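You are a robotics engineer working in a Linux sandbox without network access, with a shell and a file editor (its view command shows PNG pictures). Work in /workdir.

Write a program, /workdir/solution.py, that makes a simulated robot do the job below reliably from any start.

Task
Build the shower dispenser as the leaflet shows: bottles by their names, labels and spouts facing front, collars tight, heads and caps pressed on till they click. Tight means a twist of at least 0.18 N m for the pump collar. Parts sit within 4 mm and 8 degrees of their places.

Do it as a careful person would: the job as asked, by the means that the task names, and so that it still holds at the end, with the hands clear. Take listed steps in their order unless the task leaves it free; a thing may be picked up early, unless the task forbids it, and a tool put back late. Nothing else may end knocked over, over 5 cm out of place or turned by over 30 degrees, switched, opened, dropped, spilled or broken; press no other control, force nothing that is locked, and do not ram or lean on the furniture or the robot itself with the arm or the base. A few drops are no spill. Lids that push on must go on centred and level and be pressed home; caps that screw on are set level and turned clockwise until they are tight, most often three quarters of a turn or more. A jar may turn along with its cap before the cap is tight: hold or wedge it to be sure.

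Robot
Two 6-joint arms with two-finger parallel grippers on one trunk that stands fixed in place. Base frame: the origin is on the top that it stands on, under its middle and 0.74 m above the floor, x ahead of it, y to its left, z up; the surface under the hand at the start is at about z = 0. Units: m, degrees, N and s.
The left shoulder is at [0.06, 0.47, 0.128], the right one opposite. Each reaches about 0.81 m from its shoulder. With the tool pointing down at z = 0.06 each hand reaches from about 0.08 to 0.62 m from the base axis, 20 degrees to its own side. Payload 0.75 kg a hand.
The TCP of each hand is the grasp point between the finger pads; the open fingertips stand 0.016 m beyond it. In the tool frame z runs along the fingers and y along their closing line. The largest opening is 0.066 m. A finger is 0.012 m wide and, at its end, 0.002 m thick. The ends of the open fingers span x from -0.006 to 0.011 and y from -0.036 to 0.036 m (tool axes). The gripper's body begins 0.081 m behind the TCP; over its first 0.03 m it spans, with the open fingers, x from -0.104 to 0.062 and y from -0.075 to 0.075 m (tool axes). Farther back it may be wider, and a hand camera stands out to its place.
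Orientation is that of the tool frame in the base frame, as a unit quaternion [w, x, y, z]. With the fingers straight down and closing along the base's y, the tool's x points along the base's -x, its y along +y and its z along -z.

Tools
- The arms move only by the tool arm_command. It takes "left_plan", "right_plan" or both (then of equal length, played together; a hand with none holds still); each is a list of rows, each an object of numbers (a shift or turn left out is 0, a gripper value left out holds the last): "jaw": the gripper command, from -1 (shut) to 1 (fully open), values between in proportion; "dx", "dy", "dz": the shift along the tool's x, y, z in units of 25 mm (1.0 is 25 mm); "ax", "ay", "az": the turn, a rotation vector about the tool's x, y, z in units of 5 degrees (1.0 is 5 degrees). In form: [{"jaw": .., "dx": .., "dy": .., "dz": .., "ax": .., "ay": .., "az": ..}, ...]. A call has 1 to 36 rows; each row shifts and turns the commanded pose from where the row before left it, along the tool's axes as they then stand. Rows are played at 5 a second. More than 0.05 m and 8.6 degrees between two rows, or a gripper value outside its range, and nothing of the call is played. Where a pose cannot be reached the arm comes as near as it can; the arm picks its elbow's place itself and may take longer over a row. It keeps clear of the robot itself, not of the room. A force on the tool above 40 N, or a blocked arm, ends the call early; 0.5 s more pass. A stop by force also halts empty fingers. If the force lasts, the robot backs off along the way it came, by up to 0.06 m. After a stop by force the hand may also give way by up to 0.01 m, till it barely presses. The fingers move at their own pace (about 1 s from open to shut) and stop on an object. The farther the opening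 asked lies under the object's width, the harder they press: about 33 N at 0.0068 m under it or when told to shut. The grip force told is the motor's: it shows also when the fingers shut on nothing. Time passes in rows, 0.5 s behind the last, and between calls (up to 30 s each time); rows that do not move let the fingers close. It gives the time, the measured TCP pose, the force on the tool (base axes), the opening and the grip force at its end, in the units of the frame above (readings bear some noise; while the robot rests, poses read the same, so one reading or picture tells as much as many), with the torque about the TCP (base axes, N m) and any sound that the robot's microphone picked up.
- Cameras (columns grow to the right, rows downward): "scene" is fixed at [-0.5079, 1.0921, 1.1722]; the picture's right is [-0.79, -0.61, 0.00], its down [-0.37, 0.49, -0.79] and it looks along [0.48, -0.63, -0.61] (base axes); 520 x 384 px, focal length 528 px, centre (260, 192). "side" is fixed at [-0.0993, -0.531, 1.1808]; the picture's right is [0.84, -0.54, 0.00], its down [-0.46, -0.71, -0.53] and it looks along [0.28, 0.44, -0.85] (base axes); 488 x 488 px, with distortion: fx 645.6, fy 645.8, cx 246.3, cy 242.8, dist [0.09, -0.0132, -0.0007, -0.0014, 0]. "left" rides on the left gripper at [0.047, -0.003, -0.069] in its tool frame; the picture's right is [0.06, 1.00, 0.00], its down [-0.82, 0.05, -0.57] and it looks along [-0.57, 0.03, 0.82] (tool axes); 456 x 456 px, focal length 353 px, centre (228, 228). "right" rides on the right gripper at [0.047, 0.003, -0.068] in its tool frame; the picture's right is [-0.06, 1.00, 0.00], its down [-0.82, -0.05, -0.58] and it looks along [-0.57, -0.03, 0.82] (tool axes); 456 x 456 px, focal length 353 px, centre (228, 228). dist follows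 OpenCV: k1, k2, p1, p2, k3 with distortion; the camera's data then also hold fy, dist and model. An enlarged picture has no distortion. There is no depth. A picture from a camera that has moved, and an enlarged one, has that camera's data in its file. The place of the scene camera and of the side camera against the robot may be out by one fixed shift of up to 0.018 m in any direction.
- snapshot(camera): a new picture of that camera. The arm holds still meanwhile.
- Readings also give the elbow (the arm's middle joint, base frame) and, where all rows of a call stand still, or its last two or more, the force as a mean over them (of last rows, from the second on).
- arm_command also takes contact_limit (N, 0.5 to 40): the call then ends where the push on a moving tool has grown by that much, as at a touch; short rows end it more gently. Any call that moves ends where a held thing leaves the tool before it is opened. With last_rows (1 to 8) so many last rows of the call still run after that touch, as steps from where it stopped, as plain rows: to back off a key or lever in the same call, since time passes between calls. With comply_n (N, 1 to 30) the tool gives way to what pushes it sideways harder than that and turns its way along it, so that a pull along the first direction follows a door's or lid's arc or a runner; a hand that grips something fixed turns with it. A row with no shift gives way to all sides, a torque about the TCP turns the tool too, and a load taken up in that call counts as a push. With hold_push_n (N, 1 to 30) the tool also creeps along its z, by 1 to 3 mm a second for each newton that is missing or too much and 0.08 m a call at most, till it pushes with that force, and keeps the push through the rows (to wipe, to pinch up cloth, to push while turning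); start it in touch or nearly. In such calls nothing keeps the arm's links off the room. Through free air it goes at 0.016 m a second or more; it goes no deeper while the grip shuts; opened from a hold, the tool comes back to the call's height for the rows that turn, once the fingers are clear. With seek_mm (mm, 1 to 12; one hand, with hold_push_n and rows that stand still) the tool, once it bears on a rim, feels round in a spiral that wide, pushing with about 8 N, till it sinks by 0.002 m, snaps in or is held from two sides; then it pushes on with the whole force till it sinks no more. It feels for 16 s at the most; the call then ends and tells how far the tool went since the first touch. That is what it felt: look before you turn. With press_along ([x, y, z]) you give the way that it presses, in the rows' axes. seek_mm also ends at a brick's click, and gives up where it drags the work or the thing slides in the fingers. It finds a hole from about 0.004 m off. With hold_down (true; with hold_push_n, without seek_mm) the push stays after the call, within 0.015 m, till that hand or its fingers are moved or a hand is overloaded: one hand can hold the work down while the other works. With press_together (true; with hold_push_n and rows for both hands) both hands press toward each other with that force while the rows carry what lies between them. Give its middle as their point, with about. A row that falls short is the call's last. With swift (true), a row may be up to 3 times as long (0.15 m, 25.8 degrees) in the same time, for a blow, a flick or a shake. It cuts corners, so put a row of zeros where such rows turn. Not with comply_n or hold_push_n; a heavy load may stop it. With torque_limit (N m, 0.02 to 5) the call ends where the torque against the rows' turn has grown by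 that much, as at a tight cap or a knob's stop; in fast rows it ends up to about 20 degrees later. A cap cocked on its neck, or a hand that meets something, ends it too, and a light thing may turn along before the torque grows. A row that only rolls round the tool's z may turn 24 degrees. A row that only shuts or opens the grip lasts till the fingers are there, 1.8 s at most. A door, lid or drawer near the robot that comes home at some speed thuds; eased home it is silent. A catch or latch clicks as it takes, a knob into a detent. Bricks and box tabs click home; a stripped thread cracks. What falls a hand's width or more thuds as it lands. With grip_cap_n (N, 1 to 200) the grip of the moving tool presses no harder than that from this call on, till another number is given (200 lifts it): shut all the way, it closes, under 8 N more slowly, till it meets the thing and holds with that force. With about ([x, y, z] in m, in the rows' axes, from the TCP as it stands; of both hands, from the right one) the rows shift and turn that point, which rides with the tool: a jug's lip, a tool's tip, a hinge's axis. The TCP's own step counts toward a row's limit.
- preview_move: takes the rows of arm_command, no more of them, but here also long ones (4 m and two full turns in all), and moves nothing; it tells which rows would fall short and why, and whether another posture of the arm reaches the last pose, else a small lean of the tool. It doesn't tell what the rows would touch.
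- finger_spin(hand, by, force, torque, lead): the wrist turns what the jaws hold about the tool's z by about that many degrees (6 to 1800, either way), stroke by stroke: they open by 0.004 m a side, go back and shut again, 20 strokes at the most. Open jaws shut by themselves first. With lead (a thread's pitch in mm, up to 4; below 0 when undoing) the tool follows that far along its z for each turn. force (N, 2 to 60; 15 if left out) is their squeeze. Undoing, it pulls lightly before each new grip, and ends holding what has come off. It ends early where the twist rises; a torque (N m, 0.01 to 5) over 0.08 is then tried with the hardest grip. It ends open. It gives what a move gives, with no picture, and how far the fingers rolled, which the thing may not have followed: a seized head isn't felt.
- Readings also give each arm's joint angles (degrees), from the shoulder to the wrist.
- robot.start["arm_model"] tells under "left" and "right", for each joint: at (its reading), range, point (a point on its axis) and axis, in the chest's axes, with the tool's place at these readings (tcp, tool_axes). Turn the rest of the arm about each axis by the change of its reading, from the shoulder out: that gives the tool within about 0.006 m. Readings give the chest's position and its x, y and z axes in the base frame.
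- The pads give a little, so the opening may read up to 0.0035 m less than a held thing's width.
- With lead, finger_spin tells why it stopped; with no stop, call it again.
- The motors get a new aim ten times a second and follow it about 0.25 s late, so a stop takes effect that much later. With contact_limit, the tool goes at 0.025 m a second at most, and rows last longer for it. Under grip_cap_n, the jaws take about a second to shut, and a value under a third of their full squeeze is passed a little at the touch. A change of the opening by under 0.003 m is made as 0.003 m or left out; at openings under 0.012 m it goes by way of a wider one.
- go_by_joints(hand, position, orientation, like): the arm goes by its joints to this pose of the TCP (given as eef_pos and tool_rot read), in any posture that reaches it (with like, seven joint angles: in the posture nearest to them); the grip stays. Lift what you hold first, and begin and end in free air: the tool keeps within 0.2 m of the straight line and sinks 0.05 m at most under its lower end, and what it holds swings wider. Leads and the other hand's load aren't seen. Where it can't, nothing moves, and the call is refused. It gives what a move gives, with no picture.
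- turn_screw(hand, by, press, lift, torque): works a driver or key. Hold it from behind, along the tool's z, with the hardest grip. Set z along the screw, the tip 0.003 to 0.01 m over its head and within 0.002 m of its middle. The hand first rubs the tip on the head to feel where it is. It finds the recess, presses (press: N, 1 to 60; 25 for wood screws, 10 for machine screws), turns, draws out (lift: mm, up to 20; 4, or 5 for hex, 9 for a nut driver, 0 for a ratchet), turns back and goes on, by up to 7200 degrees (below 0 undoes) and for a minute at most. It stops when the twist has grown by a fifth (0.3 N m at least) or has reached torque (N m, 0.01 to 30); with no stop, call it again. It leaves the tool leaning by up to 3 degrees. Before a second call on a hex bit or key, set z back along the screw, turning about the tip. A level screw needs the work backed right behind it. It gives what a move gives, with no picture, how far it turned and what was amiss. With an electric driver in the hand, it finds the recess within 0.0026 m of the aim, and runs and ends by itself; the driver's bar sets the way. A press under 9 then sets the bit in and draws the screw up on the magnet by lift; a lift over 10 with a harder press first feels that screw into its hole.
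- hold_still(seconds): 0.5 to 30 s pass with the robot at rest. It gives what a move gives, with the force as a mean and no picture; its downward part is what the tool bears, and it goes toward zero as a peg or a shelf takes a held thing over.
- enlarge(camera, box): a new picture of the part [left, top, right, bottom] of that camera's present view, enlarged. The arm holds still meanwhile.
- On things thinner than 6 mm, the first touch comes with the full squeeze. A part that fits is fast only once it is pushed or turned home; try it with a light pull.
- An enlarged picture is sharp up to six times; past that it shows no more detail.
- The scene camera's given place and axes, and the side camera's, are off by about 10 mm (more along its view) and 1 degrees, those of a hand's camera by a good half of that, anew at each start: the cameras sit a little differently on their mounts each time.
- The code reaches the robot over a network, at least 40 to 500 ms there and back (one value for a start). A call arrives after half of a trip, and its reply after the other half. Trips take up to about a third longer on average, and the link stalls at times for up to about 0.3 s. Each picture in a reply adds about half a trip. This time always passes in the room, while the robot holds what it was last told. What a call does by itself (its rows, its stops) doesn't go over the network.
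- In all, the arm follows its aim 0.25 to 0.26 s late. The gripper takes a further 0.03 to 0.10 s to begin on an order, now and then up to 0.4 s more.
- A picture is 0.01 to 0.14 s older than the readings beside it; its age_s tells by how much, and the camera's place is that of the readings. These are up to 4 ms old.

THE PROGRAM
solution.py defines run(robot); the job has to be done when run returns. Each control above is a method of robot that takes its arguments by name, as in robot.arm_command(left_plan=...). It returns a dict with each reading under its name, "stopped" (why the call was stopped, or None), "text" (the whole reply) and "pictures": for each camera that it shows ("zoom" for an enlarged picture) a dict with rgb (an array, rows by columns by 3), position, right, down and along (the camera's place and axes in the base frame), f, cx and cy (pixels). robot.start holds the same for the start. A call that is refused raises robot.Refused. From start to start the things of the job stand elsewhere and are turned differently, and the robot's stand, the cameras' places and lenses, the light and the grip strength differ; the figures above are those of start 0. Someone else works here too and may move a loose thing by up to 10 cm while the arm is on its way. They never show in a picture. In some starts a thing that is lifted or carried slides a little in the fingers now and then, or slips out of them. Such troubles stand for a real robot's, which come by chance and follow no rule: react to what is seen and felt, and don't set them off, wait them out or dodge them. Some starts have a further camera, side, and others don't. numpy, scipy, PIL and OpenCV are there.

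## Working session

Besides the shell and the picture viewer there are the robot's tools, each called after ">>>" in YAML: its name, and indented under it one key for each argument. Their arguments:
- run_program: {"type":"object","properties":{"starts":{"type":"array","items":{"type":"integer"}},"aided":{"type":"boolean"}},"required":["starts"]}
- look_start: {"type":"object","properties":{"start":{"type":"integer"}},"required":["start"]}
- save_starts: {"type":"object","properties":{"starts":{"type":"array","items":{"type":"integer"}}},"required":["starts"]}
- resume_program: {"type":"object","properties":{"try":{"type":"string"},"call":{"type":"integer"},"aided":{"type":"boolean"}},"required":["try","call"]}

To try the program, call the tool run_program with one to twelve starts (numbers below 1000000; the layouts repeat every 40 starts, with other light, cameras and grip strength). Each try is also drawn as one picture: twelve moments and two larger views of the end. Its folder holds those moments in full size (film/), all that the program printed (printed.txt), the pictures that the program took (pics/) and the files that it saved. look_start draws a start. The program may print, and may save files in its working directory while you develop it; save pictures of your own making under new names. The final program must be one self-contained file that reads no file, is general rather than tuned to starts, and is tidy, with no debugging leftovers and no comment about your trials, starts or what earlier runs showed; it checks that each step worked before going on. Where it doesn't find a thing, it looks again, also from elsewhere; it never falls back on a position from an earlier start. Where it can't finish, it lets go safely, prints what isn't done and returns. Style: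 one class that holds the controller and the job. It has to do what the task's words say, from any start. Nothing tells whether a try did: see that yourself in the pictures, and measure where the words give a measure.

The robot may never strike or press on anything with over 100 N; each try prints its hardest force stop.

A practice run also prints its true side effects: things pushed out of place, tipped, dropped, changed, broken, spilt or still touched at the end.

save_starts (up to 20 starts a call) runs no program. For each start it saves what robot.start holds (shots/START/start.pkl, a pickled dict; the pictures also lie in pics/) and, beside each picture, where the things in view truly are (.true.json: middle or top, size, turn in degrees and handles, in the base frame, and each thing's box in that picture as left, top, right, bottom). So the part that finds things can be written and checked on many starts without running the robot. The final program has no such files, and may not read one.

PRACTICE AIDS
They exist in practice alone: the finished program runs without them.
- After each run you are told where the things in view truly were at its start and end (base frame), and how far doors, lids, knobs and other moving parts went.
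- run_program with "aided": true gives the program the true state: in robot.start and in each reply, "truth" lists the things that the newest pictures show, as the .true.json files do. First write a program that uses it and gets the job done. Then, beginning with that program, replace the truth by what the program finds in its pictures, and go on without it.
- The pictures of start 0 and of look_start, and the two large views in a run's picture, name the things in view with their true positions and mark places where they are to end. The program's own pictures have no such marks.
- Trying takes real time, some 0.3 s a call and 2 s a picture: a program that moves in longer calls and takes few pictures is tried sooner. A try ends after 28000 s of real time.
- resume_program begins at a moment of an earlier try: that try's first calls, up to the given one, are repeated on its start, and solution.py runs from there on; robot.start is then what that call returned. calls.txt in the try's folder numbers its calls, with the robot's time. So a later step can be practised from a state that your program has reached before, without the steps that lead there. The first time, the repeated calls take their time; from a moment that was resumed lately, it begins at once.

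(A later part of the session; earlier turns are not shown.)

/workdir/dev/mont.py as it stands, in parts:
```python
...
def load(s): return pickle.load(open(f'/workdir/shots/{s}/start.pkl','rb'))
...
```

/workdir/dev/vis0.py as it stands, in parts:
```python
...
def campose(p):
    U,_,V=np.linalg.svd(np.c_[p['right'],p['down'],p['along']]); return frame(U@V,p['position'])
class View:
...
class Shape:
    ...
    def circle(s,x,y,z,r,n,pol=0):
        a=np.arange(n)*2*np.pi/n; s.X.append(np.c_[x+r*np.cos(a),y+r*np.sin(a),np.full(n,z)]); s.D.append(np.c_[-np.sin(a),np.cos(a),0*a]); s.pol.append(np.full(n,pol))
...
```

View /workdir/view/a.png

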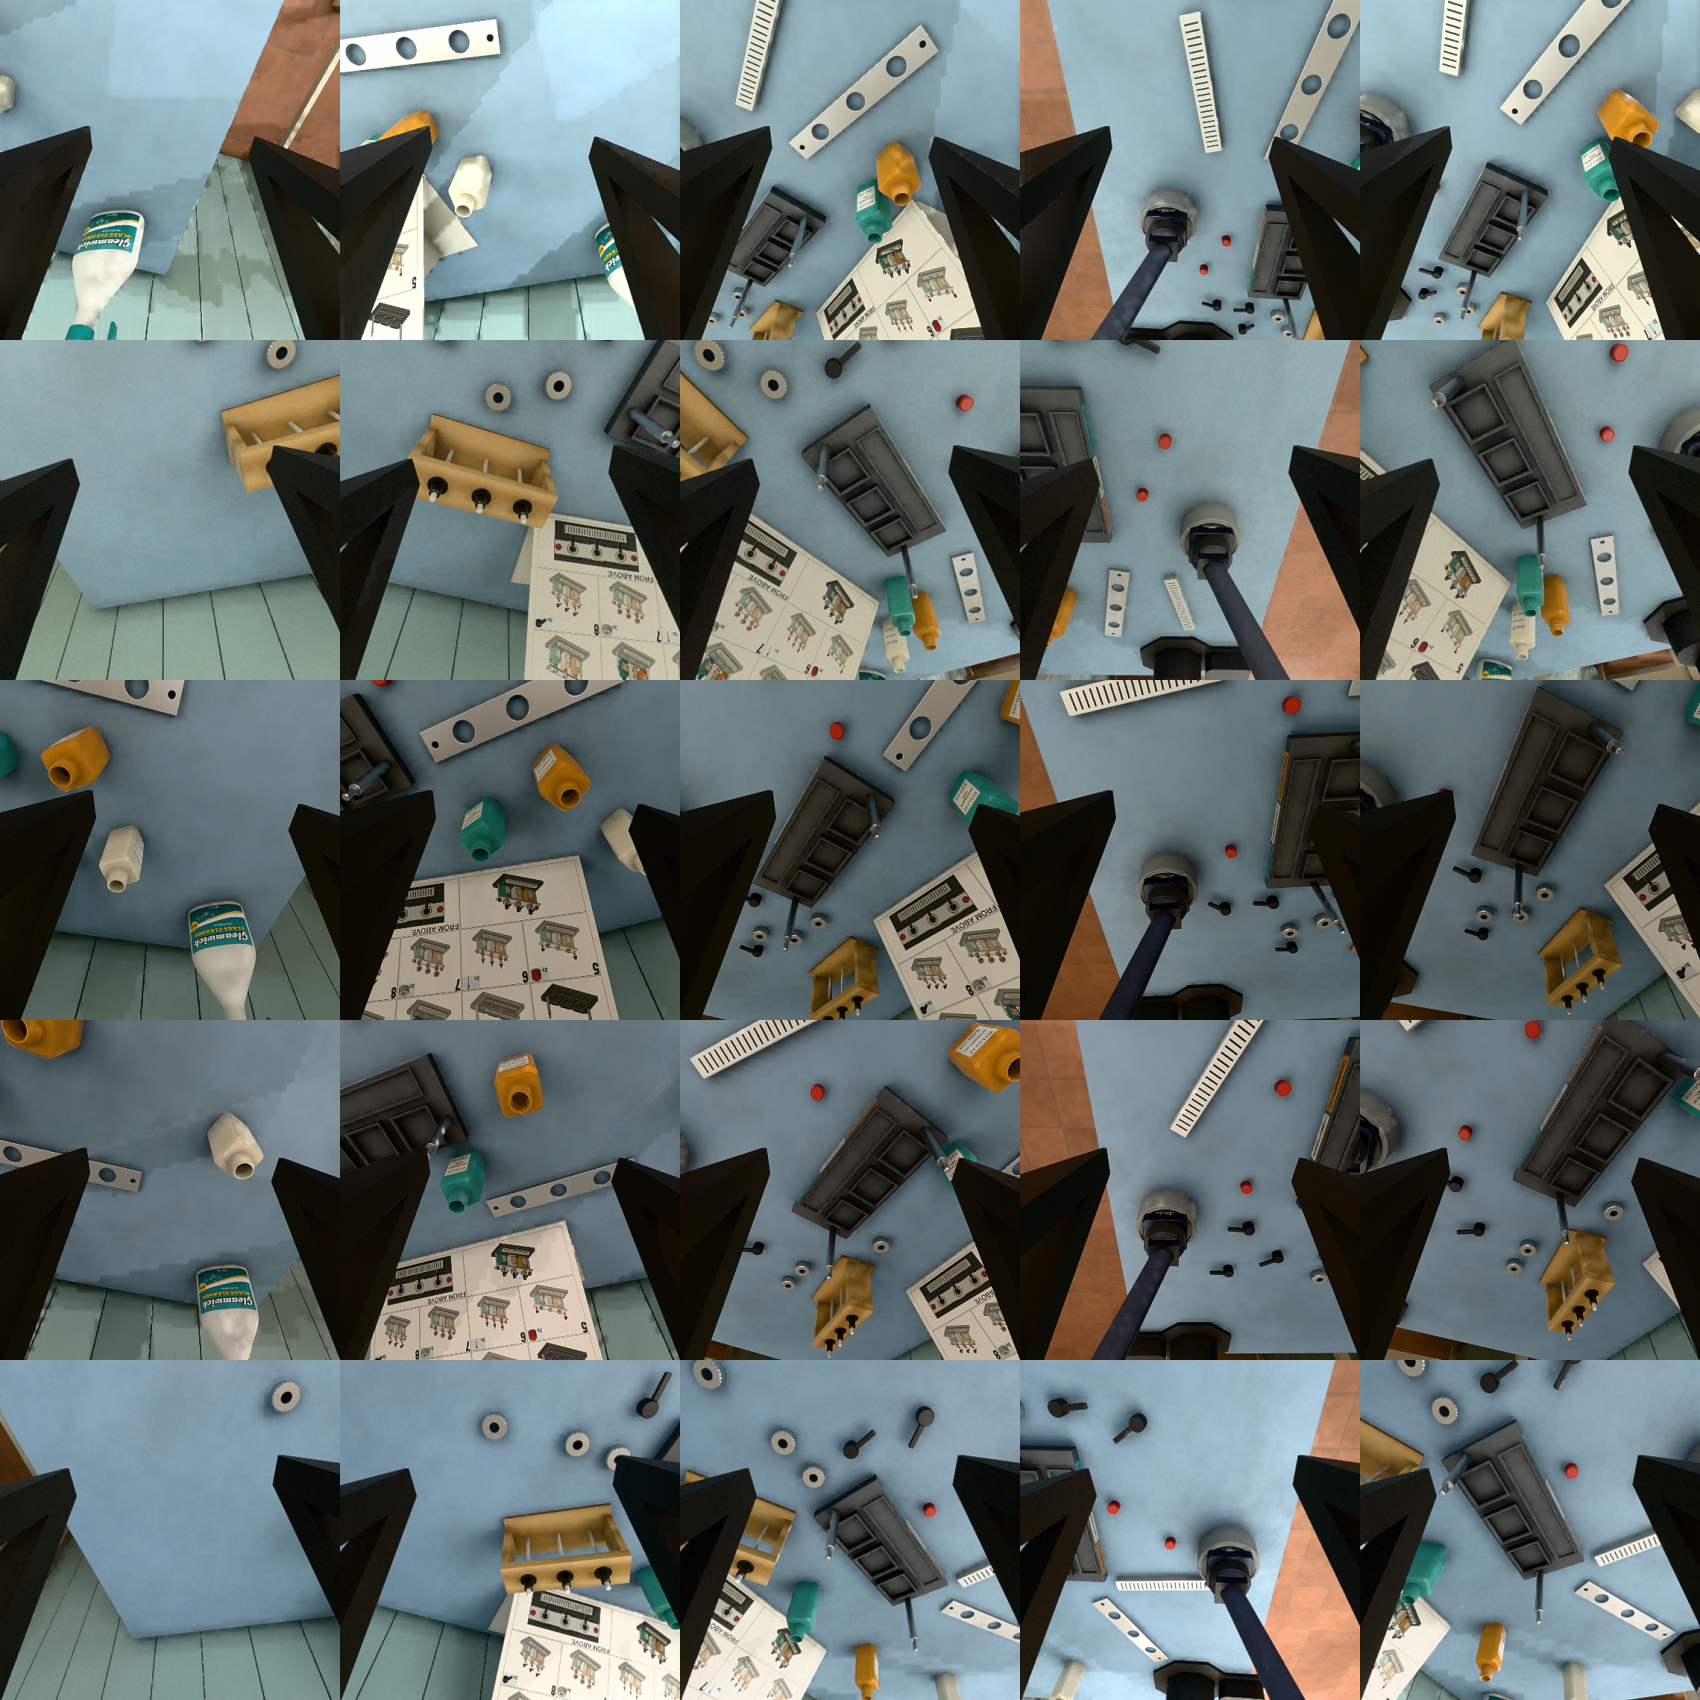

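```bash
cd /workdir; cat > src/10_geometry.py <<'E'

# ---------------------------------------------------------------- geometry


def turn(axis, degrees):
    """Pose that turns about the x (0), y (1) or z (2) axis."""
    c, s = math.cos(math.radians(degrees)), math.sin(math.radians(degrees))
    i, j = (axis + 1) % 3, (axis + 2) % 3
    pose = np.eye(4)
    pose[i, i], pose[i, j], pose[j, i], pose[j, j] = c, -s, s, c
    return pose


def at(x=0.0, y=0.0, z=0.0, yaw=0.0):
    pose = turn(2, yaw)
    pose[:3, 3] = x, y, z
    return pose


def frame(rotation, position):
    pose = np.eye(4)
    pose[:3, :3], pose[:3, 3] = rotation[:3, :3], position
    return pose


def inverse(pose):
    return frame(pose[:3, :3].T, -pose[:3, :3].T @ pose[:3, 3])


def apply(pose, points):
    return np.asarray(points) @ pose[:3, :3].T + pose[:3, 3]


def twist(x):
    """Pose from a shift and a rotation vector."""
    return frame(cv2.Rodrigues(np.asarray(x[3:], float))[0], x[:3])


def untwist(pose):
    return np.concatenate([pose[:3, 3], Rotation.from_matrix(pose[:3, :3]).as_rotvec()])


def bearing(vector):
    return math.degrees(math.atan2(vector[1], vector[0]))


def wrap(degrees):
    return (degrees + 180) % 360 - 180


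def tilt(pose):
    return math.degrees(math.acos(np.clip(pose[2, 2], -1, 1)))


def apart(a, b):
    """Level distance between two poses."""
    return norm(a[:2, 3] - b[:2, 3])


def hand_pose(position, heading, lean=0.0, toward=None):
    """Fingers down, the camera looking along heading, the fingers leant toward a bearing."""
    toward = heading if toward is None else toward
    return at(*position, toward) @ turn(1, -lean) @ turn(2, heading - toward) @ turn(1, 180)


# -------------------------------------------------------------- kinematics

UPPER_ARM, FOREARM, HAND, CRANK = 0.30585, 0.3, 0.1997, 11.227

# What an arm's readings leave out: joint offsets (degrees), sag of shoulder, elbow and
# wrist (degrees), the shift of its stand, and the shift and turn of its camera.
OFFSETS, SAG, STAND, MOUNT = slice(0, 6), slice(6, 9), slice(9, 12), slice(12, 18)
ERROR_SPREAD = np.array([5, 1.5, 1.5, 3, 3, 3, 0.5, 0.5, 0.5, 0.05, 0.05, 0.01,
                         0.006, 0.006, 0.012, 0.012, 0.012, 0.012])


def forward(q):
    """Pose of the tool, seen from the shoulder, at these joint angles."""
    upper = turn(2, q[0]) @ turn(1, q[1] + CRANK) @ at(z=UPPER_ARM)
    fore = upper @ turn(1, q[2] - CRANK) @ at(z=FOREARM, yaw=q[3])
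    return fore @ turn(1, q[4]) @ at(z=HAND, yaw=q[5])


def backward(pose):
    """Joint angles for a tool pose seen from the shoulder; out of reach, the arm is straight."""
    wrist = pose[:3, 3] - HAND * pose[:3, 2]
    span = min(norm(wrist), UPPER_ARM + FOREARM - 1e-6)
    bend = math.acos((span**2 - UPPER_ARM**2 - FOREARM**2) / (2 * UPPER_ARM * FOREARM))
    rise = math.acos((span**2 + UPPER_ARM**2 - FOREARM**2) / (2 * UPPER_ARM * span))
    waist = bearing(wrist)
    shoulder = math.degrees(math.atan2(math.hypot(*wrist[:2]), wrist[2]) - rise) - CRANK
    elbow = math.degrees(bend) + CRANK
    rest = (turn(2, waist) @ turn(1, shoulder + elbow))[:3, :3].T @ pose[:3, :3]
    return np.array([waist, shoulder, elbow, bearing(rest[:, 2]), tilt(rest),
                     bearing([-rest[2, 0], rest[2, 1]])])


def joint_errors(q, error):
    upper, fore, hand = np.sin(np.radians([q[1] + CRANK, q[1] + q[2], q[1] + q[2] + q[4]]))
    sag = error[SAG] * [upper + 0.6 * fore, fore + 0.2 * hand, hand]
    return error[OFFSETS] + [0, sag[0], sag[1], 0, sag[2], 0]


def tool_pose(arm, q, error=None):
    """Where the tool truly is when the motors read q."""
    error = arm.error if error is None else error
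    return at(*(arm.shoulder + error[STAND])) @ forward(q + joint_errors(q, error))


def camera_mount(arm, error=None):
    return arm.mount @ twist((arm.error if error is None else error)[MOUNT])


def motor_angles(arm, pose):
    """What the motors read when the tool is truly at this pose."""
    q = backward(at(*-(arm.shoulder + arm.error[STAND])) @ pose)
    return q - joint_errors(q - arm.error[OFFSETS], arm.error)


def jacobian(arm, q, point):
    """Shift (m) and turn (rad) of a point of the tool, in the room, per degree of each joint."""
    here = tool_pose(arm, q) @ at(*point)
    steps = [untwist(inverse(here) @ tool_pose(arm, q + 0.01 * e) @ at(*point)) for e in np.eye(6)]
    return np.kron(np.eye(2), here[:3, :3]) @ np.array(steps).T / 0.01


def calibrate(arm):
    """Fit the arm's errors to all that its camera has told of its own place."""
    def misfit(error):
        mount = camera_mount(arm, error)
        rows = []
        for q, camera, landmark, weight in arm.sightings:
            expected = mount if q is None else tool_pose(arm, q, error) @ mount
            rows.append(weight @ untwist(inverse(landmark) @ expected @ inverse(camera) @ landmark))
        return np.array(rows)

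    for _ in range(4):
        now = misfit(arm.error)
        trust = 1 / np.sqrt(1 + (now**2).sum(1, keepdims=True) / 25)
        slope = np.array([((misfit(arm.error + 1e-4 * step) - now) * trust).ravel() / 1e-4
                          for step in np.diag(ERROR_SPREAD)]).T
        pull = slope.T @ (now * trust).ravel() + arm.error / ERROR_SPREAD
        arm.error = arm.error - ERROR_SPREAD * solve(slope.T @ slope + np.eye(len(pull)), pull)
    return norm(misfit(arm.error), axis=1)

E
cat > src/00_head.py <<'E'
"""Builds the shower dispenser with two arms and their hand cameras."""
import itertools
import math
from types import SimpleNamespace as Record

import cv2
import numpy as np
from numpy.linalg import inv, norm, solve
from scipy.spatial.transform import Rotation

E
cat > src/20_shapes.py <<'E'

# ------------------------------------------------------------------ shapes
# A shape has solids (boxes and rods), which hide and obstruct, and edges to look for in
# pictures: rows of a point, its tangent and a sign. With sign 1 the side left of the
# tangent (the inside of a loop seen from above) is the brighter, with -1 the darker.


def line(a, b, count, sign=0):
    a, b = np.array(a, float), np.array(b, float)
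    points = a + (b - a) * (np.arange(count)[:, None] + 0.5) / count
    return np.hstack([points, np.tile([*(b - a) / norm(b - a), sign], (count, 1))])


def rectangle(x0, x1, y0, y1, z, along_x, along_y, sign=0):
    corners = [(x0, y0, z), (x1, y0, z), (x1, y1, z), (x0, y1, z), (x0, y0, z)]
    return np.vstack([line(corners[i], corners[i + 1], along_y if i % 2 else along_x, sign)
                      for i in range(4)])


def ring(x, y, z, radius, count, sign=0):
    angle = np.arange(count) * 2 * np.pi / count
    c, s, one = np.cos(angle), np.sin(angle), np.ones(count)
    return np.c_[x + radius * c, y + radius * s, z * one, -s, c, 0 * one, sign * one]


def box(x0, x1, y0, y1, z0, z1):
    return np.array([[x0, y0, z0], [x1, y1, z1]])


def rod(a, b, radius, count=0, sign=0):
    """A cylinder from a to b, with so many points on either side of its outline."""
    return np.array(a, float), np.array(b, float), radius, count, sign


def shape(edges=(), boxes=(), rods=()):
    return Record(edges=np.vstack([np.zeros((0, 7)), *edges]), boxes=list(boxes), rods=list(rods))


def outline(form, eye):
    """All edges of a shape as seen from eye, hidden or not."""
    edges = [form.edges]
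    for a, b, radius, count, sign in form.rods:
        if count:
            axis = (b - a) / norm(b - a)
            toward = eye - a - axis * ((eye - a) @ axis)
            near = min(radius / norm(toward), 1)
            toward /= norm(toward)
            aside = math.sqrt(1 - near**2) * np.cross(axis, toward)
            right, left = radius * (near * toward + aside), radius * (near * toward - aside)
            edges += [line(a + right, b + right, count, sign), line(b + left, a + left, count, sign)]
    return np.vstack(edges)


def hidden(form, eye, points, margin):
    """Which points the shape, grown by margin, hides from eye."""
    rays = points - eye + 1e-10
    result = np.zeros(len(points), bool)
    for low, high in form.boxes:
        t0, t1 = (low - margin - eye) / rays, (high + margin - eye) / rays
        result |= np.minimum(t0, t1).max(1).clip(0) < np.maximum(t0, t1).min(1).clip(None, 1)
    for a, b, radius, _, _ in form.rods:
        axis = (b - a) / norm(b - a)
        rise, height = rays @ axis, (eye - a) @ axis
        across, offset = rays - rise[:, None] * axis, eye - a - height * axis
        square, dot = (across**2).sum(1), across @ offset
        root = np.sqrt((dot**2 - square * (offset @ offset - (radius + margin) ** 2)).clip(0))
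        t0, t1 = (-margin - height) / rise, (norm(b - a) + margin - height) / rise
        enter = np.maximum((-dot - root) / square, np.minimum(t0, t1)).clip(0)
        result |= enter < np.minimum((root - dot) / square, np.maximum(t0, t1)).clip(None, 1)
    return result


def distance(form, points):
    """How far each point lies outside the shape's solids."""
    result = np.full(len(points), np.inf)
    beyond = [np.maximum(low - points, points - high) for low, high in form.boxes]
    for a, b, radius, _, _ in form.rods:
        axis, offset = (b - a) / norm(b - a), points - (a + b) / 2
        height = offset @ axis
        across = norm(offset - height[:, None] * axis, axis=1)
        beyond.append(np.stack([across - radius, abs(height) - norm(b - a) / 2], 1))
    for gaps in beyond:
        result = np.minimum(result, norm(gaps.clip(0), axis=1) + gaps.max(1).clip(None, 0))
    return result


# The base's frame lies on the table under the middle pocket, x to the back, y to the left.
DECK, PITCH, POST, SHOULDER, PIN, TROUGH = 0.016, 0.072, 0.113, 0.106, 0.125, -0.056
BASE = shape(
    [rectangle(-0.078, 0.038, -0.125, 0.125, DECK, 20, 40),
     rectangle(-0.078, 0.038, -0.125, 0.125, 0, 8, 16, -1),
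     rectangle(-0.074, -0.038, -0.1, 0.1, 0.023, 4, 16, 1),
     *[rectangle(-0.028, 0.028, y - 0.028, y + 0.028, 0.03, 8, 8, 1) for y in (-PITCH, 0, PITCH)],
     *[ring(0, y, z, r, 10) for y in (-POST, POST) for z, r in ((SHOULDER, 0.0059), (PIN, 0.0034))]],
    [box(-0.078, 0.038, -0.125, 0.125, 0, DECK), box(-0.074, -0.038, -0.1, 0.1, DECK, 0.023),
     *[box(-0.028, 0.028, y - 0.028, y + 0.028, DECK, 0.03) for y in (-PITCH, 0, PITCH)]],
    [*[rod((0, y, DECK), (0, y, SHOULDER), 0.0059, 16) for y in (-POST, POST)],
     *[rod((0, y, SHOULDER), (0, y, PIN), 0.0034, 6) for y in (-POST, POST)]])

# Corners of a finger (tool x, outward from its pad, tool z): at its tip and at its root.
FINGER_TIP = np.array([[-0.0023, 0, 0.017], [0.0079, 0, 0.017], [0.0079, 0.0015, 0.017],
                       [-0.0023, 0.0015, 0.017]])
FINGER_ROOT = np.array([[-0.0100, 0, -0.030], [0.0240, 0, -0.030], [0.0240, 0.0170, -0.030],
                        [-0.0100, 0.0170, -0.030]])


def finger_corners(opening, side):
    return [(corners + [0, opening / 2, 0]) * [1, side, 1] for corners in (FINGER_TIP, FINGER_ROOT)]


def finger_shape(opening):
    edges = []
    for side in (1, -1):
        tip, root = finger_corners(opening, side)
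        for a, b, count in ((root[2], tip[2], 30), (tip[1], tip[0], 10), (tip[0], root[0], 30)):
            edges.append(line(a, b, count, -side))
    return shape(edges)

E
cat > src/30_vision.py <<'E'

# ------------------------------------------------------------------ vision

TABLE_COLOUR = np.array([125, 155, 178], np.float32)


def camera_frame(picture):
    u, _, v = np.linalg.svd(np.c_[picture["right"], picture["down"], picture["along"]])
    return frame(u @ v, picture["position"])


def make_view(arm, picture, opening):
    """A hand camera's picture, with the motor angles and finger opening that go with it."""
    smooth = cv2.GaussianBlur(np.asarray(picture["rgb"], np.float32), (0, 0), 0.7)
    q = backward(at(*-arm.shoulder) @ camera_frame(picture) @ inverse(arm.mount))
    return place_view(Record(arm=arm, q=q, opening=opening, rgb=smooth, tone=np.log(smooth + 40),
                             f=picture["f"], centre=np.array([picture["cx"], picture["cy"]]) - 0.5,
                             colours=None))


def place_view(view):
    """Bring the view's pose, and the part of it that the fingers leave free, up to date."""
    mount = camera_mount(view.arm)
    view.pose = tool_pose(view.arm, view.q) @ mount
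    view.free = np.ones(view.rgb.shape[:2], np.uint8)
    for side in (1, -1):
        tip, root = finger_corners(view.opening, side)
        corners = pixels(view, apply(inverse(mount), np.vstack([tip, tip + 1.3 * (root - tip)])))
        cv2.fillConvexPoly(view.free, cv2.convexHull(corners.round().astype(np.int32)), 0)
    view.free = cv2.erode(view.free, np.ones((9, 9), np.uint8), borderValue=0)
    return view


def pixels(view, points):
    """Picture coordinates of points given in the camera's frame."""
    return points[..., :2] / np.maximum(points[..., 2:], 1e-3) * view.f + view.centre


def sample(image, where, method=cv2.INTER_LINEAR):
    where = where.astype(np.float32)
    return cv2.remap(image, where[..., 0], where[..., 1], method)


def visible_edges(view, form, pose, others=()):
    """Edge points of a shape that the view shows, with their pixels, normals and signs."""
    relative = inverse(view.pose) @ pose
    eye = inverse(relative)[:3, 3]
    edges = outline(form, eye)
    points = edges[:, :3]
    where = pixels(view, apply(relative, points))
    tangent = pixels(view, apply(relative, points + 1e-4 * edges[:, 3:6])) - where
    normal = tangent[:, ::-1] * [1, -1] / (norm(tangent, axis=1, keepdims=True) + 1e-12)
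    keep = (sample(view.free, where[None], cv2.INTER_NEAREST)[0] > 0)
    keep &= ~hidden(form, eye, points, -0.0001)
    for other, place in others:
        into = inverse(place) @ pose
        keep &= ~hidden(other, apply(into, eye), apply(into, points), 0.0005)
    return Record(index=np.flatnonzero(keep), points=points[keep], where=where[keep],
                  normal=normal[keep], sign=edges[keep, 6])


def nearest_edges(view, edges, reach):
    """For each edge point, how far along its normal the picture has an edge, and how clear a one."""
    steps = np.arange(-reach - 1, reach + 1.01, 0.5)
    across = edges.where[:, None] + edges.normal[:, None] * steps[:, None]
    along = edges.normal[:, None, ::-1] * [1, -1]
    profile = sum(sample(view.tone, across + k * along, cv2.INTER_CUBIC) for k in (-1.5, 0, 1.5)) / 3
    change = profile[:, 2:] - profile[:, :-2]
    inside = ((across > 3) & (across < np.array(view.free.shape[::-1]) - 4)).all(2)[:, 1:-1]
    strength = norm(change, axis=2) * (change.sum(2) * edges.sign[:, None] >= 0) * inside
    before, here, after = strength[:, :-2], strength[:, 1:-1], strength[:, 2:]
    score = (here >= before) * (here > after) * here * np.exp(-0.5 * (steps[2:-2] / reach) ** 2)
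    best = np.arange(len(score)), score.argmax(1)
    shift = 0.25 * (before - after)[best] / np.minimum((before - 2 * here + after)[best], -1e-6)
    found = score[best] > 0
    return (steps[2:-2][best[1]] + shift) * found, np.minimum(here[best] / 0.08, 1) * found


def fit(views, form, pose, spread, reaches=(6, 4, 3, 2, 2), others=(), prior=None):
    """Move a shape until its edges lie on those in the views.

    spread is how far it may leave its prior pose along (m) and about (degrees) its own axes.
    The result's quality is the share of its visible edge points that were found.
    """
    prior = pose if prior is None else prior
    stiffness = np.diag(1 / (np.r_[spread[:3], np.radians(spread[3:])] + 1e-6) ** 2)
    result = Record(pose=pose, quality=0.0, count=0, information=np.zeros((6, 6)))
    for reach in reaches:
        rows = [np.zeros((0, 8))]
        for view in views:
            edges = visible_edges(view, form, pose, others)
            if len(edges.points):
                relative = inverse(view.pose) @ pose
                seen = apply(relative, edges.points)
                depth = -(edges.normal * seen[:, :2]).sum(1) / seen[:, 2]
                shift = np.c_[edges.normal, depth] * view.f / seen[:, 2:] @ relative[:3, :3]
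                rows.append(np.column_stack([shift, np.cross(edges.points, shift),
                                             *nearest_edges(view, edges, reach)]))
        rows = np.vstack(rows)
        if len(rows) < 8:
            return result
        slope, gap, clear = rows[:, :6], rows[:, 6], rows[:, 7]
        away, step = untwist(inverse(prior) @ pose), np.zeros(6)
        for scale in (1, 0.6, 0.4, 0.3, 0.3):
            weighted = slope.T * clear / (1 + ((gap - slope @ step) / (scale * reach)) ** 2) ** 2
            step = solve(weighted @ slope + stiffness, weighted @ gap - stiffness @ away)
        pose = pose @ twist(step)
        result = Record(pose=pose, quality=np.mean(clear * (abs(gap - slope @ step) < 0.4 * reach)),
                        count=len(rows), information=weighted @ slope)
    return result


def edge_maps(view):
    """How much of an edge the picture has at each pixel, for twelve directions."""
    gx = cv2.Sobel(view.tone, cv2.CV_32F, 1, 0, scale=1 / 8)
    gy = cv2.Sobel(view.tone, cv2.CV_32F, 0, 1, scale=1 / 8)
    xx, xy, yy = (gx * gx).sum(2), (gx * gy).sum(2), (gy * gy).sum(2)
    direction = 0.5 * np.arctan2(2 * xy, xx - yy)
    strength = (xx + yy) / (xx + yy + 0.06**2) * view.free
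    return [cv2.GaussianBlur(strength * (np.cos(direction - k * np.pi / 12) ** 12 - 0.25), (0, 0), 1.5)
            for k in range(12)]


def slide(view, form, poses, reach, others=()):
    """Shift each pose across the picture to where its edges match best; the best come first."""
    maps = [np.pad(layer, reach) for layer in edge_maps(view)]
    size, scored = 2 * reach + 1, []
    for pose in poses:
        edges = visible_edges(view, form, pose, others)
        if len(edges.points) >= 8:
            layers = (np.arctan2(*edges.normal.T[::-1]) * 12 / np.pi).round().astype(int) % 12
            score = sum(maps[k][y:y + size, x:x + size]
                        for (x, y), k in zip(edges.where.round().astype(int), layers))
            down, right = np.array(np.unravel_index(score.argmax(), score.shape)) - reach
            depth = apply(inverse(view.pose) @ pose, edges.points)[:, 2].mean()
            shift = view.pose[:3, :2] @ [right, down] * depth / view.f
            scored.append((score.max(), at(*shift) @ pose))
    return [pose for _, pose in sorted(scored, key=lambda item: -item[0])]


def table_colour(view):
    """The colour of the bare table in a view, or None where it shows too little of it."""
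    colours = view.rgb[::4, ::4][view.free[::4, ::4] > 0] + 1
    red, green, blue = colours.T
    bluish = colours[(blue > 1.15 * red) & (green > 1.05 * red) & (blue > 0.98 * green) & (green > 50)]
    return np.median(bluish, 0) if len(bluish) > 600 else None


def sighting(q, view, landmark, found, slack):
    """What a fit of a thing with a known pose says of the camera's place."""
    spread = 4 * inv(found.information + np.diag([1e2] * 3 + [1.0] * 3))
    spread += np.diag(np.repeat([slack, 4 * slack], 3) ** 2)
    return q, landmark @ inverse(found.pose) @ view.pose, landmark, np.linalg.cholesky(inv(spread)).T


def sight_fingers(arm, views):
    """Find the camera's place on the hand from the fingers, which stay sharp in the mean picture."""
    mean = np.mean([view.rgb for view in views], 0)
    view = Record(tone=np.log(mean + 200) * 3, free=np.pad(np.ones_like(views[0].free)[8:, 8:], 4),
                  f=views[0].f, centre=views[0].centre, pose=arm.mount)
    found = fit([view], finger_shape(views[0].opening), np.eye(4), (0.01,) * 3 + (0.5,) * 3,
                (60, 40, 25, 15, 8, 4, 3, 2))
    return sighting(None, view, np.eye(4), found, 0.0003), found


def sight_base(view, guess, rough):
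    """Fit the base freely in one view."""
    starts = [guess]
    if rough:
        toward = (guess[:3, 3] - view.pose[:3, 3]) / norm(guess[:3, 3] - view.pose[:3, 3])
        starts = slide(view, BASE, [at(*toward * nearer) @ guess @ turn(2, yaw)
                                    for yaw in np.arange(-6, 7, 2)
                                    for nearer in np.arange(-0.03, 0.031, 0.01)], 24)[:6]
    return max((fit([view], BASE, start, (0.03,) * 3 + (6,) * 3, (6, 6, 4, 4, 3, 2, 2))
                for start in starts or [guess]), key=lambda found: found.quality)

E
cat > dev/build.py <<'E'
import glob
def text(): return ''.join(open(f).read() for f in sorted(glob.glob('/workdir/src/*.py')))
def build(): open('/workdir/dev/core.py','w').write(text())
if __name__=='__main__': build()
E
cat > dev/off.py <<'E'
import pickle,sys,glob
import build; build.build()
from core import *
np.set_printoptions(precision=4,suppress=True,linewidth=220)
def read_pose(r,h):
    w,x,y,z=r[h+'_tool_rot']; return frame(Rotation.from_quat([x,y,z,w]).as_matrix(),r[h+'_eef_pos'])
def new_arm(h,e): return Record(name=h,shoulder=np.array([.06,.47 if h=='left' else -.47,.128]),error=np.zeros(18),mount=inverse(read_pose(e['r'],h))@camera_frame(e['pic']),sightings=[],table=None)
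def draw(v,sh,M,z=2,im=None,col=(0,255,0),others=()):
    if im is None: im=cv2.resize(v.rgb[...,::-1].clip(0,255).astype(np.uint8),None,fx=z,fy=z,interpolation=cv2.INTER_CUBIC)
    for p in visible_edges(v,sh,M,others).where: cv2.circle(im,tuple(np.round(((p+.5)*z-.5)*16).astype(int).tolist()),14,col,-1,cv2.LINE_AA,4)
    return im
def sheet(ims,cols,f='/workdir/view/a.png'):
    ims=list(ims)
    while len(ims)%cols: ims.append(0*ims[0])
    cv2.imwrite(f,np.vstack([np.hstack(ims[i:i+cols]) for i in range(0,len(ims),cols)]))
U=np.array([1e3]*3+[57.3]*3)
E
cat > dev/b1.py <<'E'
from off import *
def rough(v):
    xs,ys=np.arange(.05,.5,.004),np.arange(-.35,.35,.004); X=np.stack([*np.meshgrid(xs,ys,indexing='ij'),np.full((len(xs),len(ys)),.02)],-1)
    c=np.log((v.rgb+5)/(table_colour(v)+5)); m=((c[...,0]-c[...,2]>.17)&(c[...,0]-c[...,2]<.8)&(c[...,1]<-.3)).astype(np.float32)
    uv=pixels(v,apply(inverse(v.pose),X)); e=sample((m-.5)*v.free,uv); S=cv2.blur(e,(62,29))-.5*cv2.blur(e,(72,39))*72*39/62/29
    T=X[np.unravel_index(S.argmax(),S.shape)]; return at(T[0]+.02,T[1])
out={}
for run in sorted(glob.glob('runs/008_*')):
    L=pickle.load(open(run+'/log.pkl','rb')); base=None
    for h in('left','right'):
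        E=[e for e in L if e['cam']==h]; arm=new_arm(h,E[0]); V=[make_view(arm,e['pic'],e['r'][h+'_gripper_width']) for e in E]
        s,f=sight_fingers(arm,V[:5]); arm.sightings=[s]; calibrate(arm); m0=arm.error[MOUNT].copy(); [place_view(v) for v in V]
        if base is None: base=rough(V[4])
        F=[sight_base(v,rough(v),True) for v in V[4:11]]
        arm.sightings=[sighting(v.q,v,base,f_,.0003) for v,f_ in zip(V[4:11],F) if f_.quality>.6 and f_.count>150]
        calibrate(arm); calibrate(arm); [place_view(v) for v in V]
        G=[sight_base(v,base,False) for v in V[:11]]
        arm.sightings=[sighting(v.q,v,base,f_,.0003) for v,f_ in zip(V,G) if f_.quality>.6 and f_.count>120]; m=calibrate(arm); [place_view(v) for v in V]
        print(run,h,'fing %.2f'%f.quality,np.array([x.quality for x in F]).round(2),np.array([x.quality for x in G[4:]]).round(2),m.round(1))
        print('    ',arm.error[:9].round(1),(arm.error[STAND]*1e3).round(1),(arm.error[MOUNT]*U).round(1),'fingers',(m0*U).round(1))
        out[run,h]=(arm,V,base,E[0]['truth'])
pickle.dump({k:(a,v[11:],b,t) for k,(a,v,b,t) in out.items()},open('dev/cal.pkl','wb'))
E
time python3 dev/b1.py
```

```text
runs/008_start1 left fing 0.55 [0.85 0.94 0.83 0.87 0.85 0.56 0.78] [0.85 0.93 0.83 0.86 0.85 0.67 0.77] [1.6 1.7 1.6 1.4 1.8 1.5 2.6 2.  1.6]
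     [ 1.2 -0.5  0.2 -4.2  3.2 -2.3  0.1  0.   0.3] [ 21.9 -22.2  -1.3] [ -1.3  -1.7 -12.7   0.4   0.2   0. ] fingers [ -0.4  -1.9 -10.5   0.4  -0.1  -0.2]
runs/008_start1 right fing 0.78 [0.87 0.94 0.82 0.91 0.74 0.75 0.88] [0.87 0.94 0.82 0.91 0.74 0.74 0.87] [1.3 1.2 0.5 0.6 0.8 1.3 2.1 1. ]
     [-0.1  0.3 -0.5  0.  -0.5  0.6  0.   0.1  0.2] [  4.6 -26.6  -2.1] [-1.5  0.6  6.6 -0.6  0.4  0.3] fingers [-1.6  1.1  6.  -0.7  0.2  0.5]
runs/008_start16 left fing 0.65 [0.89 0.13 0.38 0.33 0.43 0.36 0.45] [0.9 0.  0.  0.  0.  0.  0. ] [0.7 0.7 0.6]
     [-0.7  0.3  0.1  0.7  0.2  0.4 -0.   0.  -0. ] [-8.6 -7.8 -4.2] [-2.9 -1.7  2.9 -0.   0.1  0.1] fingers [-6.9 -0.1  8.1  0.  -0.6 -1.1]
runs/008_start16 right fing 0.55 [0.72 0.8  0.75 0.79 0.69 0.56 0.77] [0.72 0.8  0.75 0.79 0.68 0.55 0.75] [1.4 2.  2.  1.2 0.7 1.1 1.  1.3]
     [ 0.8  0.4  0.3 -2.1  0.6  2.4 -0.1  0.2 -0.1] [-7.4 -6.3  3.4] [ -0.1  -2.4 -10.4  -0.   -0.2   0. ] fingers [-0.8 -2.5 -8.2  0.3 -0.  -0. ]
runs/008_start2 left fing 0.73 [0.74 0.82 0.76 0.73 0.66 0.52 0.77] [0.76 0.82 0.76 0.72 0.66 0.52 0.78] [1.4 1.3 0.7 1.4 1.1 1.9 1.8]
     [-0.4  0.3 -0.7  1.9  2.1 -1.3  0.   0.3  0.1] [-13.2 -22.7  -4.2] [ 1.1  5.  -2.6 -0.3  0.2  0. ] fingers [ 1.6  4.2 -0.6 -0.5 -0.  -0.2]
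runs/008_start2 right fing 0.76 [0.9  0.91 0.82 0.91 0.79 0.77 0.94] [0.89 0.91 0.82 0.91 0.78 0.76 0.93] [1.1 0.7 0.6 0.9 0.5 0.4 0.9 0.6]
     [ 0.3 -0.   0.2 -1.2 -1.   1.3  0.1  0.2  0.2] [-22.2 -19.1  -0.7] [-3.2 -3.   0.5 -0.1  0.1  0.2] fingers [-3.3 -2.6 -0.8  0.   0.1  0.2]
runs/008_start23 left fing 0.75 [0.91 0.9  0.86 0.92 0.79 0.76 0.95] [0.91 0.9  0.85 0.92 0.79 0.76 0.95] [1.1 1.1 0.6 0.3 0.8 0.6 0.7 0.5 0.5]
     [ 0.5  0.3 -0.7 -1.1 -0.2 -2.3 -0.   0.   0. ] [-2.5  0.4 -4.7] [-5.8 -3.7  1.8  0.4  0.8  0.5] fingers [-3.6 -4.1  1.8  0.1 -0.3  0.1]
runs/008_start23 right fing 0.49 [0.82 0.9  0.83 0.89 0.81 0.71 0.8 ] [0.82 0.9  0.84 0.88 0.81 0.71 0.8 ] [0.8 1.4 1.3 0.6 1.  1.4 1.  2.7 0.8]
     [ 0.1  0.4 -0.4 -0.4 -2.  -1.2  0.  -0.   0.1] [-6.6  0.5 -2.9] [ 6.4  3.2 22.   0.1  0.3  0.1] fingers [ 2.4  5.9  8.2 -0.2 -0.1  0.2]
runs/008_start30 left fing 0.74 [0.81 0.93 0.8  0.81 0.18 0.63 0.86] [0.81 0.92 0.79 0.81 0.68 0.63 0.86] [1.2 1.3 0.9 1.  0.6 1.3 1.3 1.4]
     [-0.3  0.1 -0.4  1.2  0.5  0.4  0.1  0.2  0.1] [-9.2 -5.2 -4. ] [-0.9  1.2 12.6 -0.3  0.3  0.2] fingers [-0.4 -0.  13.1 -0.8 -0.1  0. ]
runs/008_start30 right fing 0.72 [0.84 0.95 0.84 0.89 0.77 0.76 0.85] [0.84 0.95 0.83 0.89 0.77 0.76 0.86] [0.9 0.7 0.6 0.7 0.6 0.8 2.1 0.6]
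     [-0.2  0.2 -0.8  1.   1.1  0.3 -0.  -0.   0.1] [-8.6 -5.1 -6.2] [ 0.4  3.1 -5.2 -0.3 -0.2 -0.1] fingers [-0.6  2.6 -3.4 -0.2  0.1  0.1]
runs/008_start7 left fing 0.77 [0.84 0.88 0.84 0.82 0.78 0.72 0.94] [0.84 0.88 0.84 0.82 0.77 0.72 0.94] [1.5 1.  0.6 1.1 0.7 1.1 1.  0.4]
     [-0.5  0.1  0.3  1.8 -0.6  0.4  0.1  0.1  0. ] [-15.2   2.6  -1.1] [-1.3 -4.3  5.  -0.   0.3  0.3] fingers [-0.4 -4.4  5.3 -0.2 -0.1  0.4]
runs/008_start7 right fing 0.81 [0.85 0.89 0.85 0.86 0.71 0.8  0.88] [0.84 0.89 0.85 0.85 0.71 0.79 0.87] [0.9 1.  0.9 1.  1.  0.8 1.3 1.1]
     [ 0.9 -0.1  0.  -2.7 -0.4  1.6  0.1  0.2  0.2] [-14.1   6.   -2.2] [-0.9  4.2 10.1  0.3 -0.1  0.1] fingers [-1.   3.3  9.4 -0.7  0.1  0.3]
real	0m36.166s
user	0m34.590s
sys	0m1.285s
```

```bash
cd /workdir; ls; wc -l src/*.py dev/*.py
```

```text
dev
pics
runs
shots
solution.py
src
start0
view
   10 src/00_head.py
  145 src/10_geometry.py
  118 src/20_shapes.py
  176 src/30_vision.py
   27 dev/a1.py
   50 dev/a2.py
   36 dev/a3.py
   25 dev/a4.py
   14 dev/a5.py
   22 dev/b1.py
    4 dev/build.py
   27 dev/collect.py
  449 dev/core.py
   63 dev/lib0.py
   10 dev/m.py
   13 dev/mont.py
   16 dev/off.py
   24 dev/top.py
   32 dev/truth.py
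   93 dev/vis0.py
 1354 total
```

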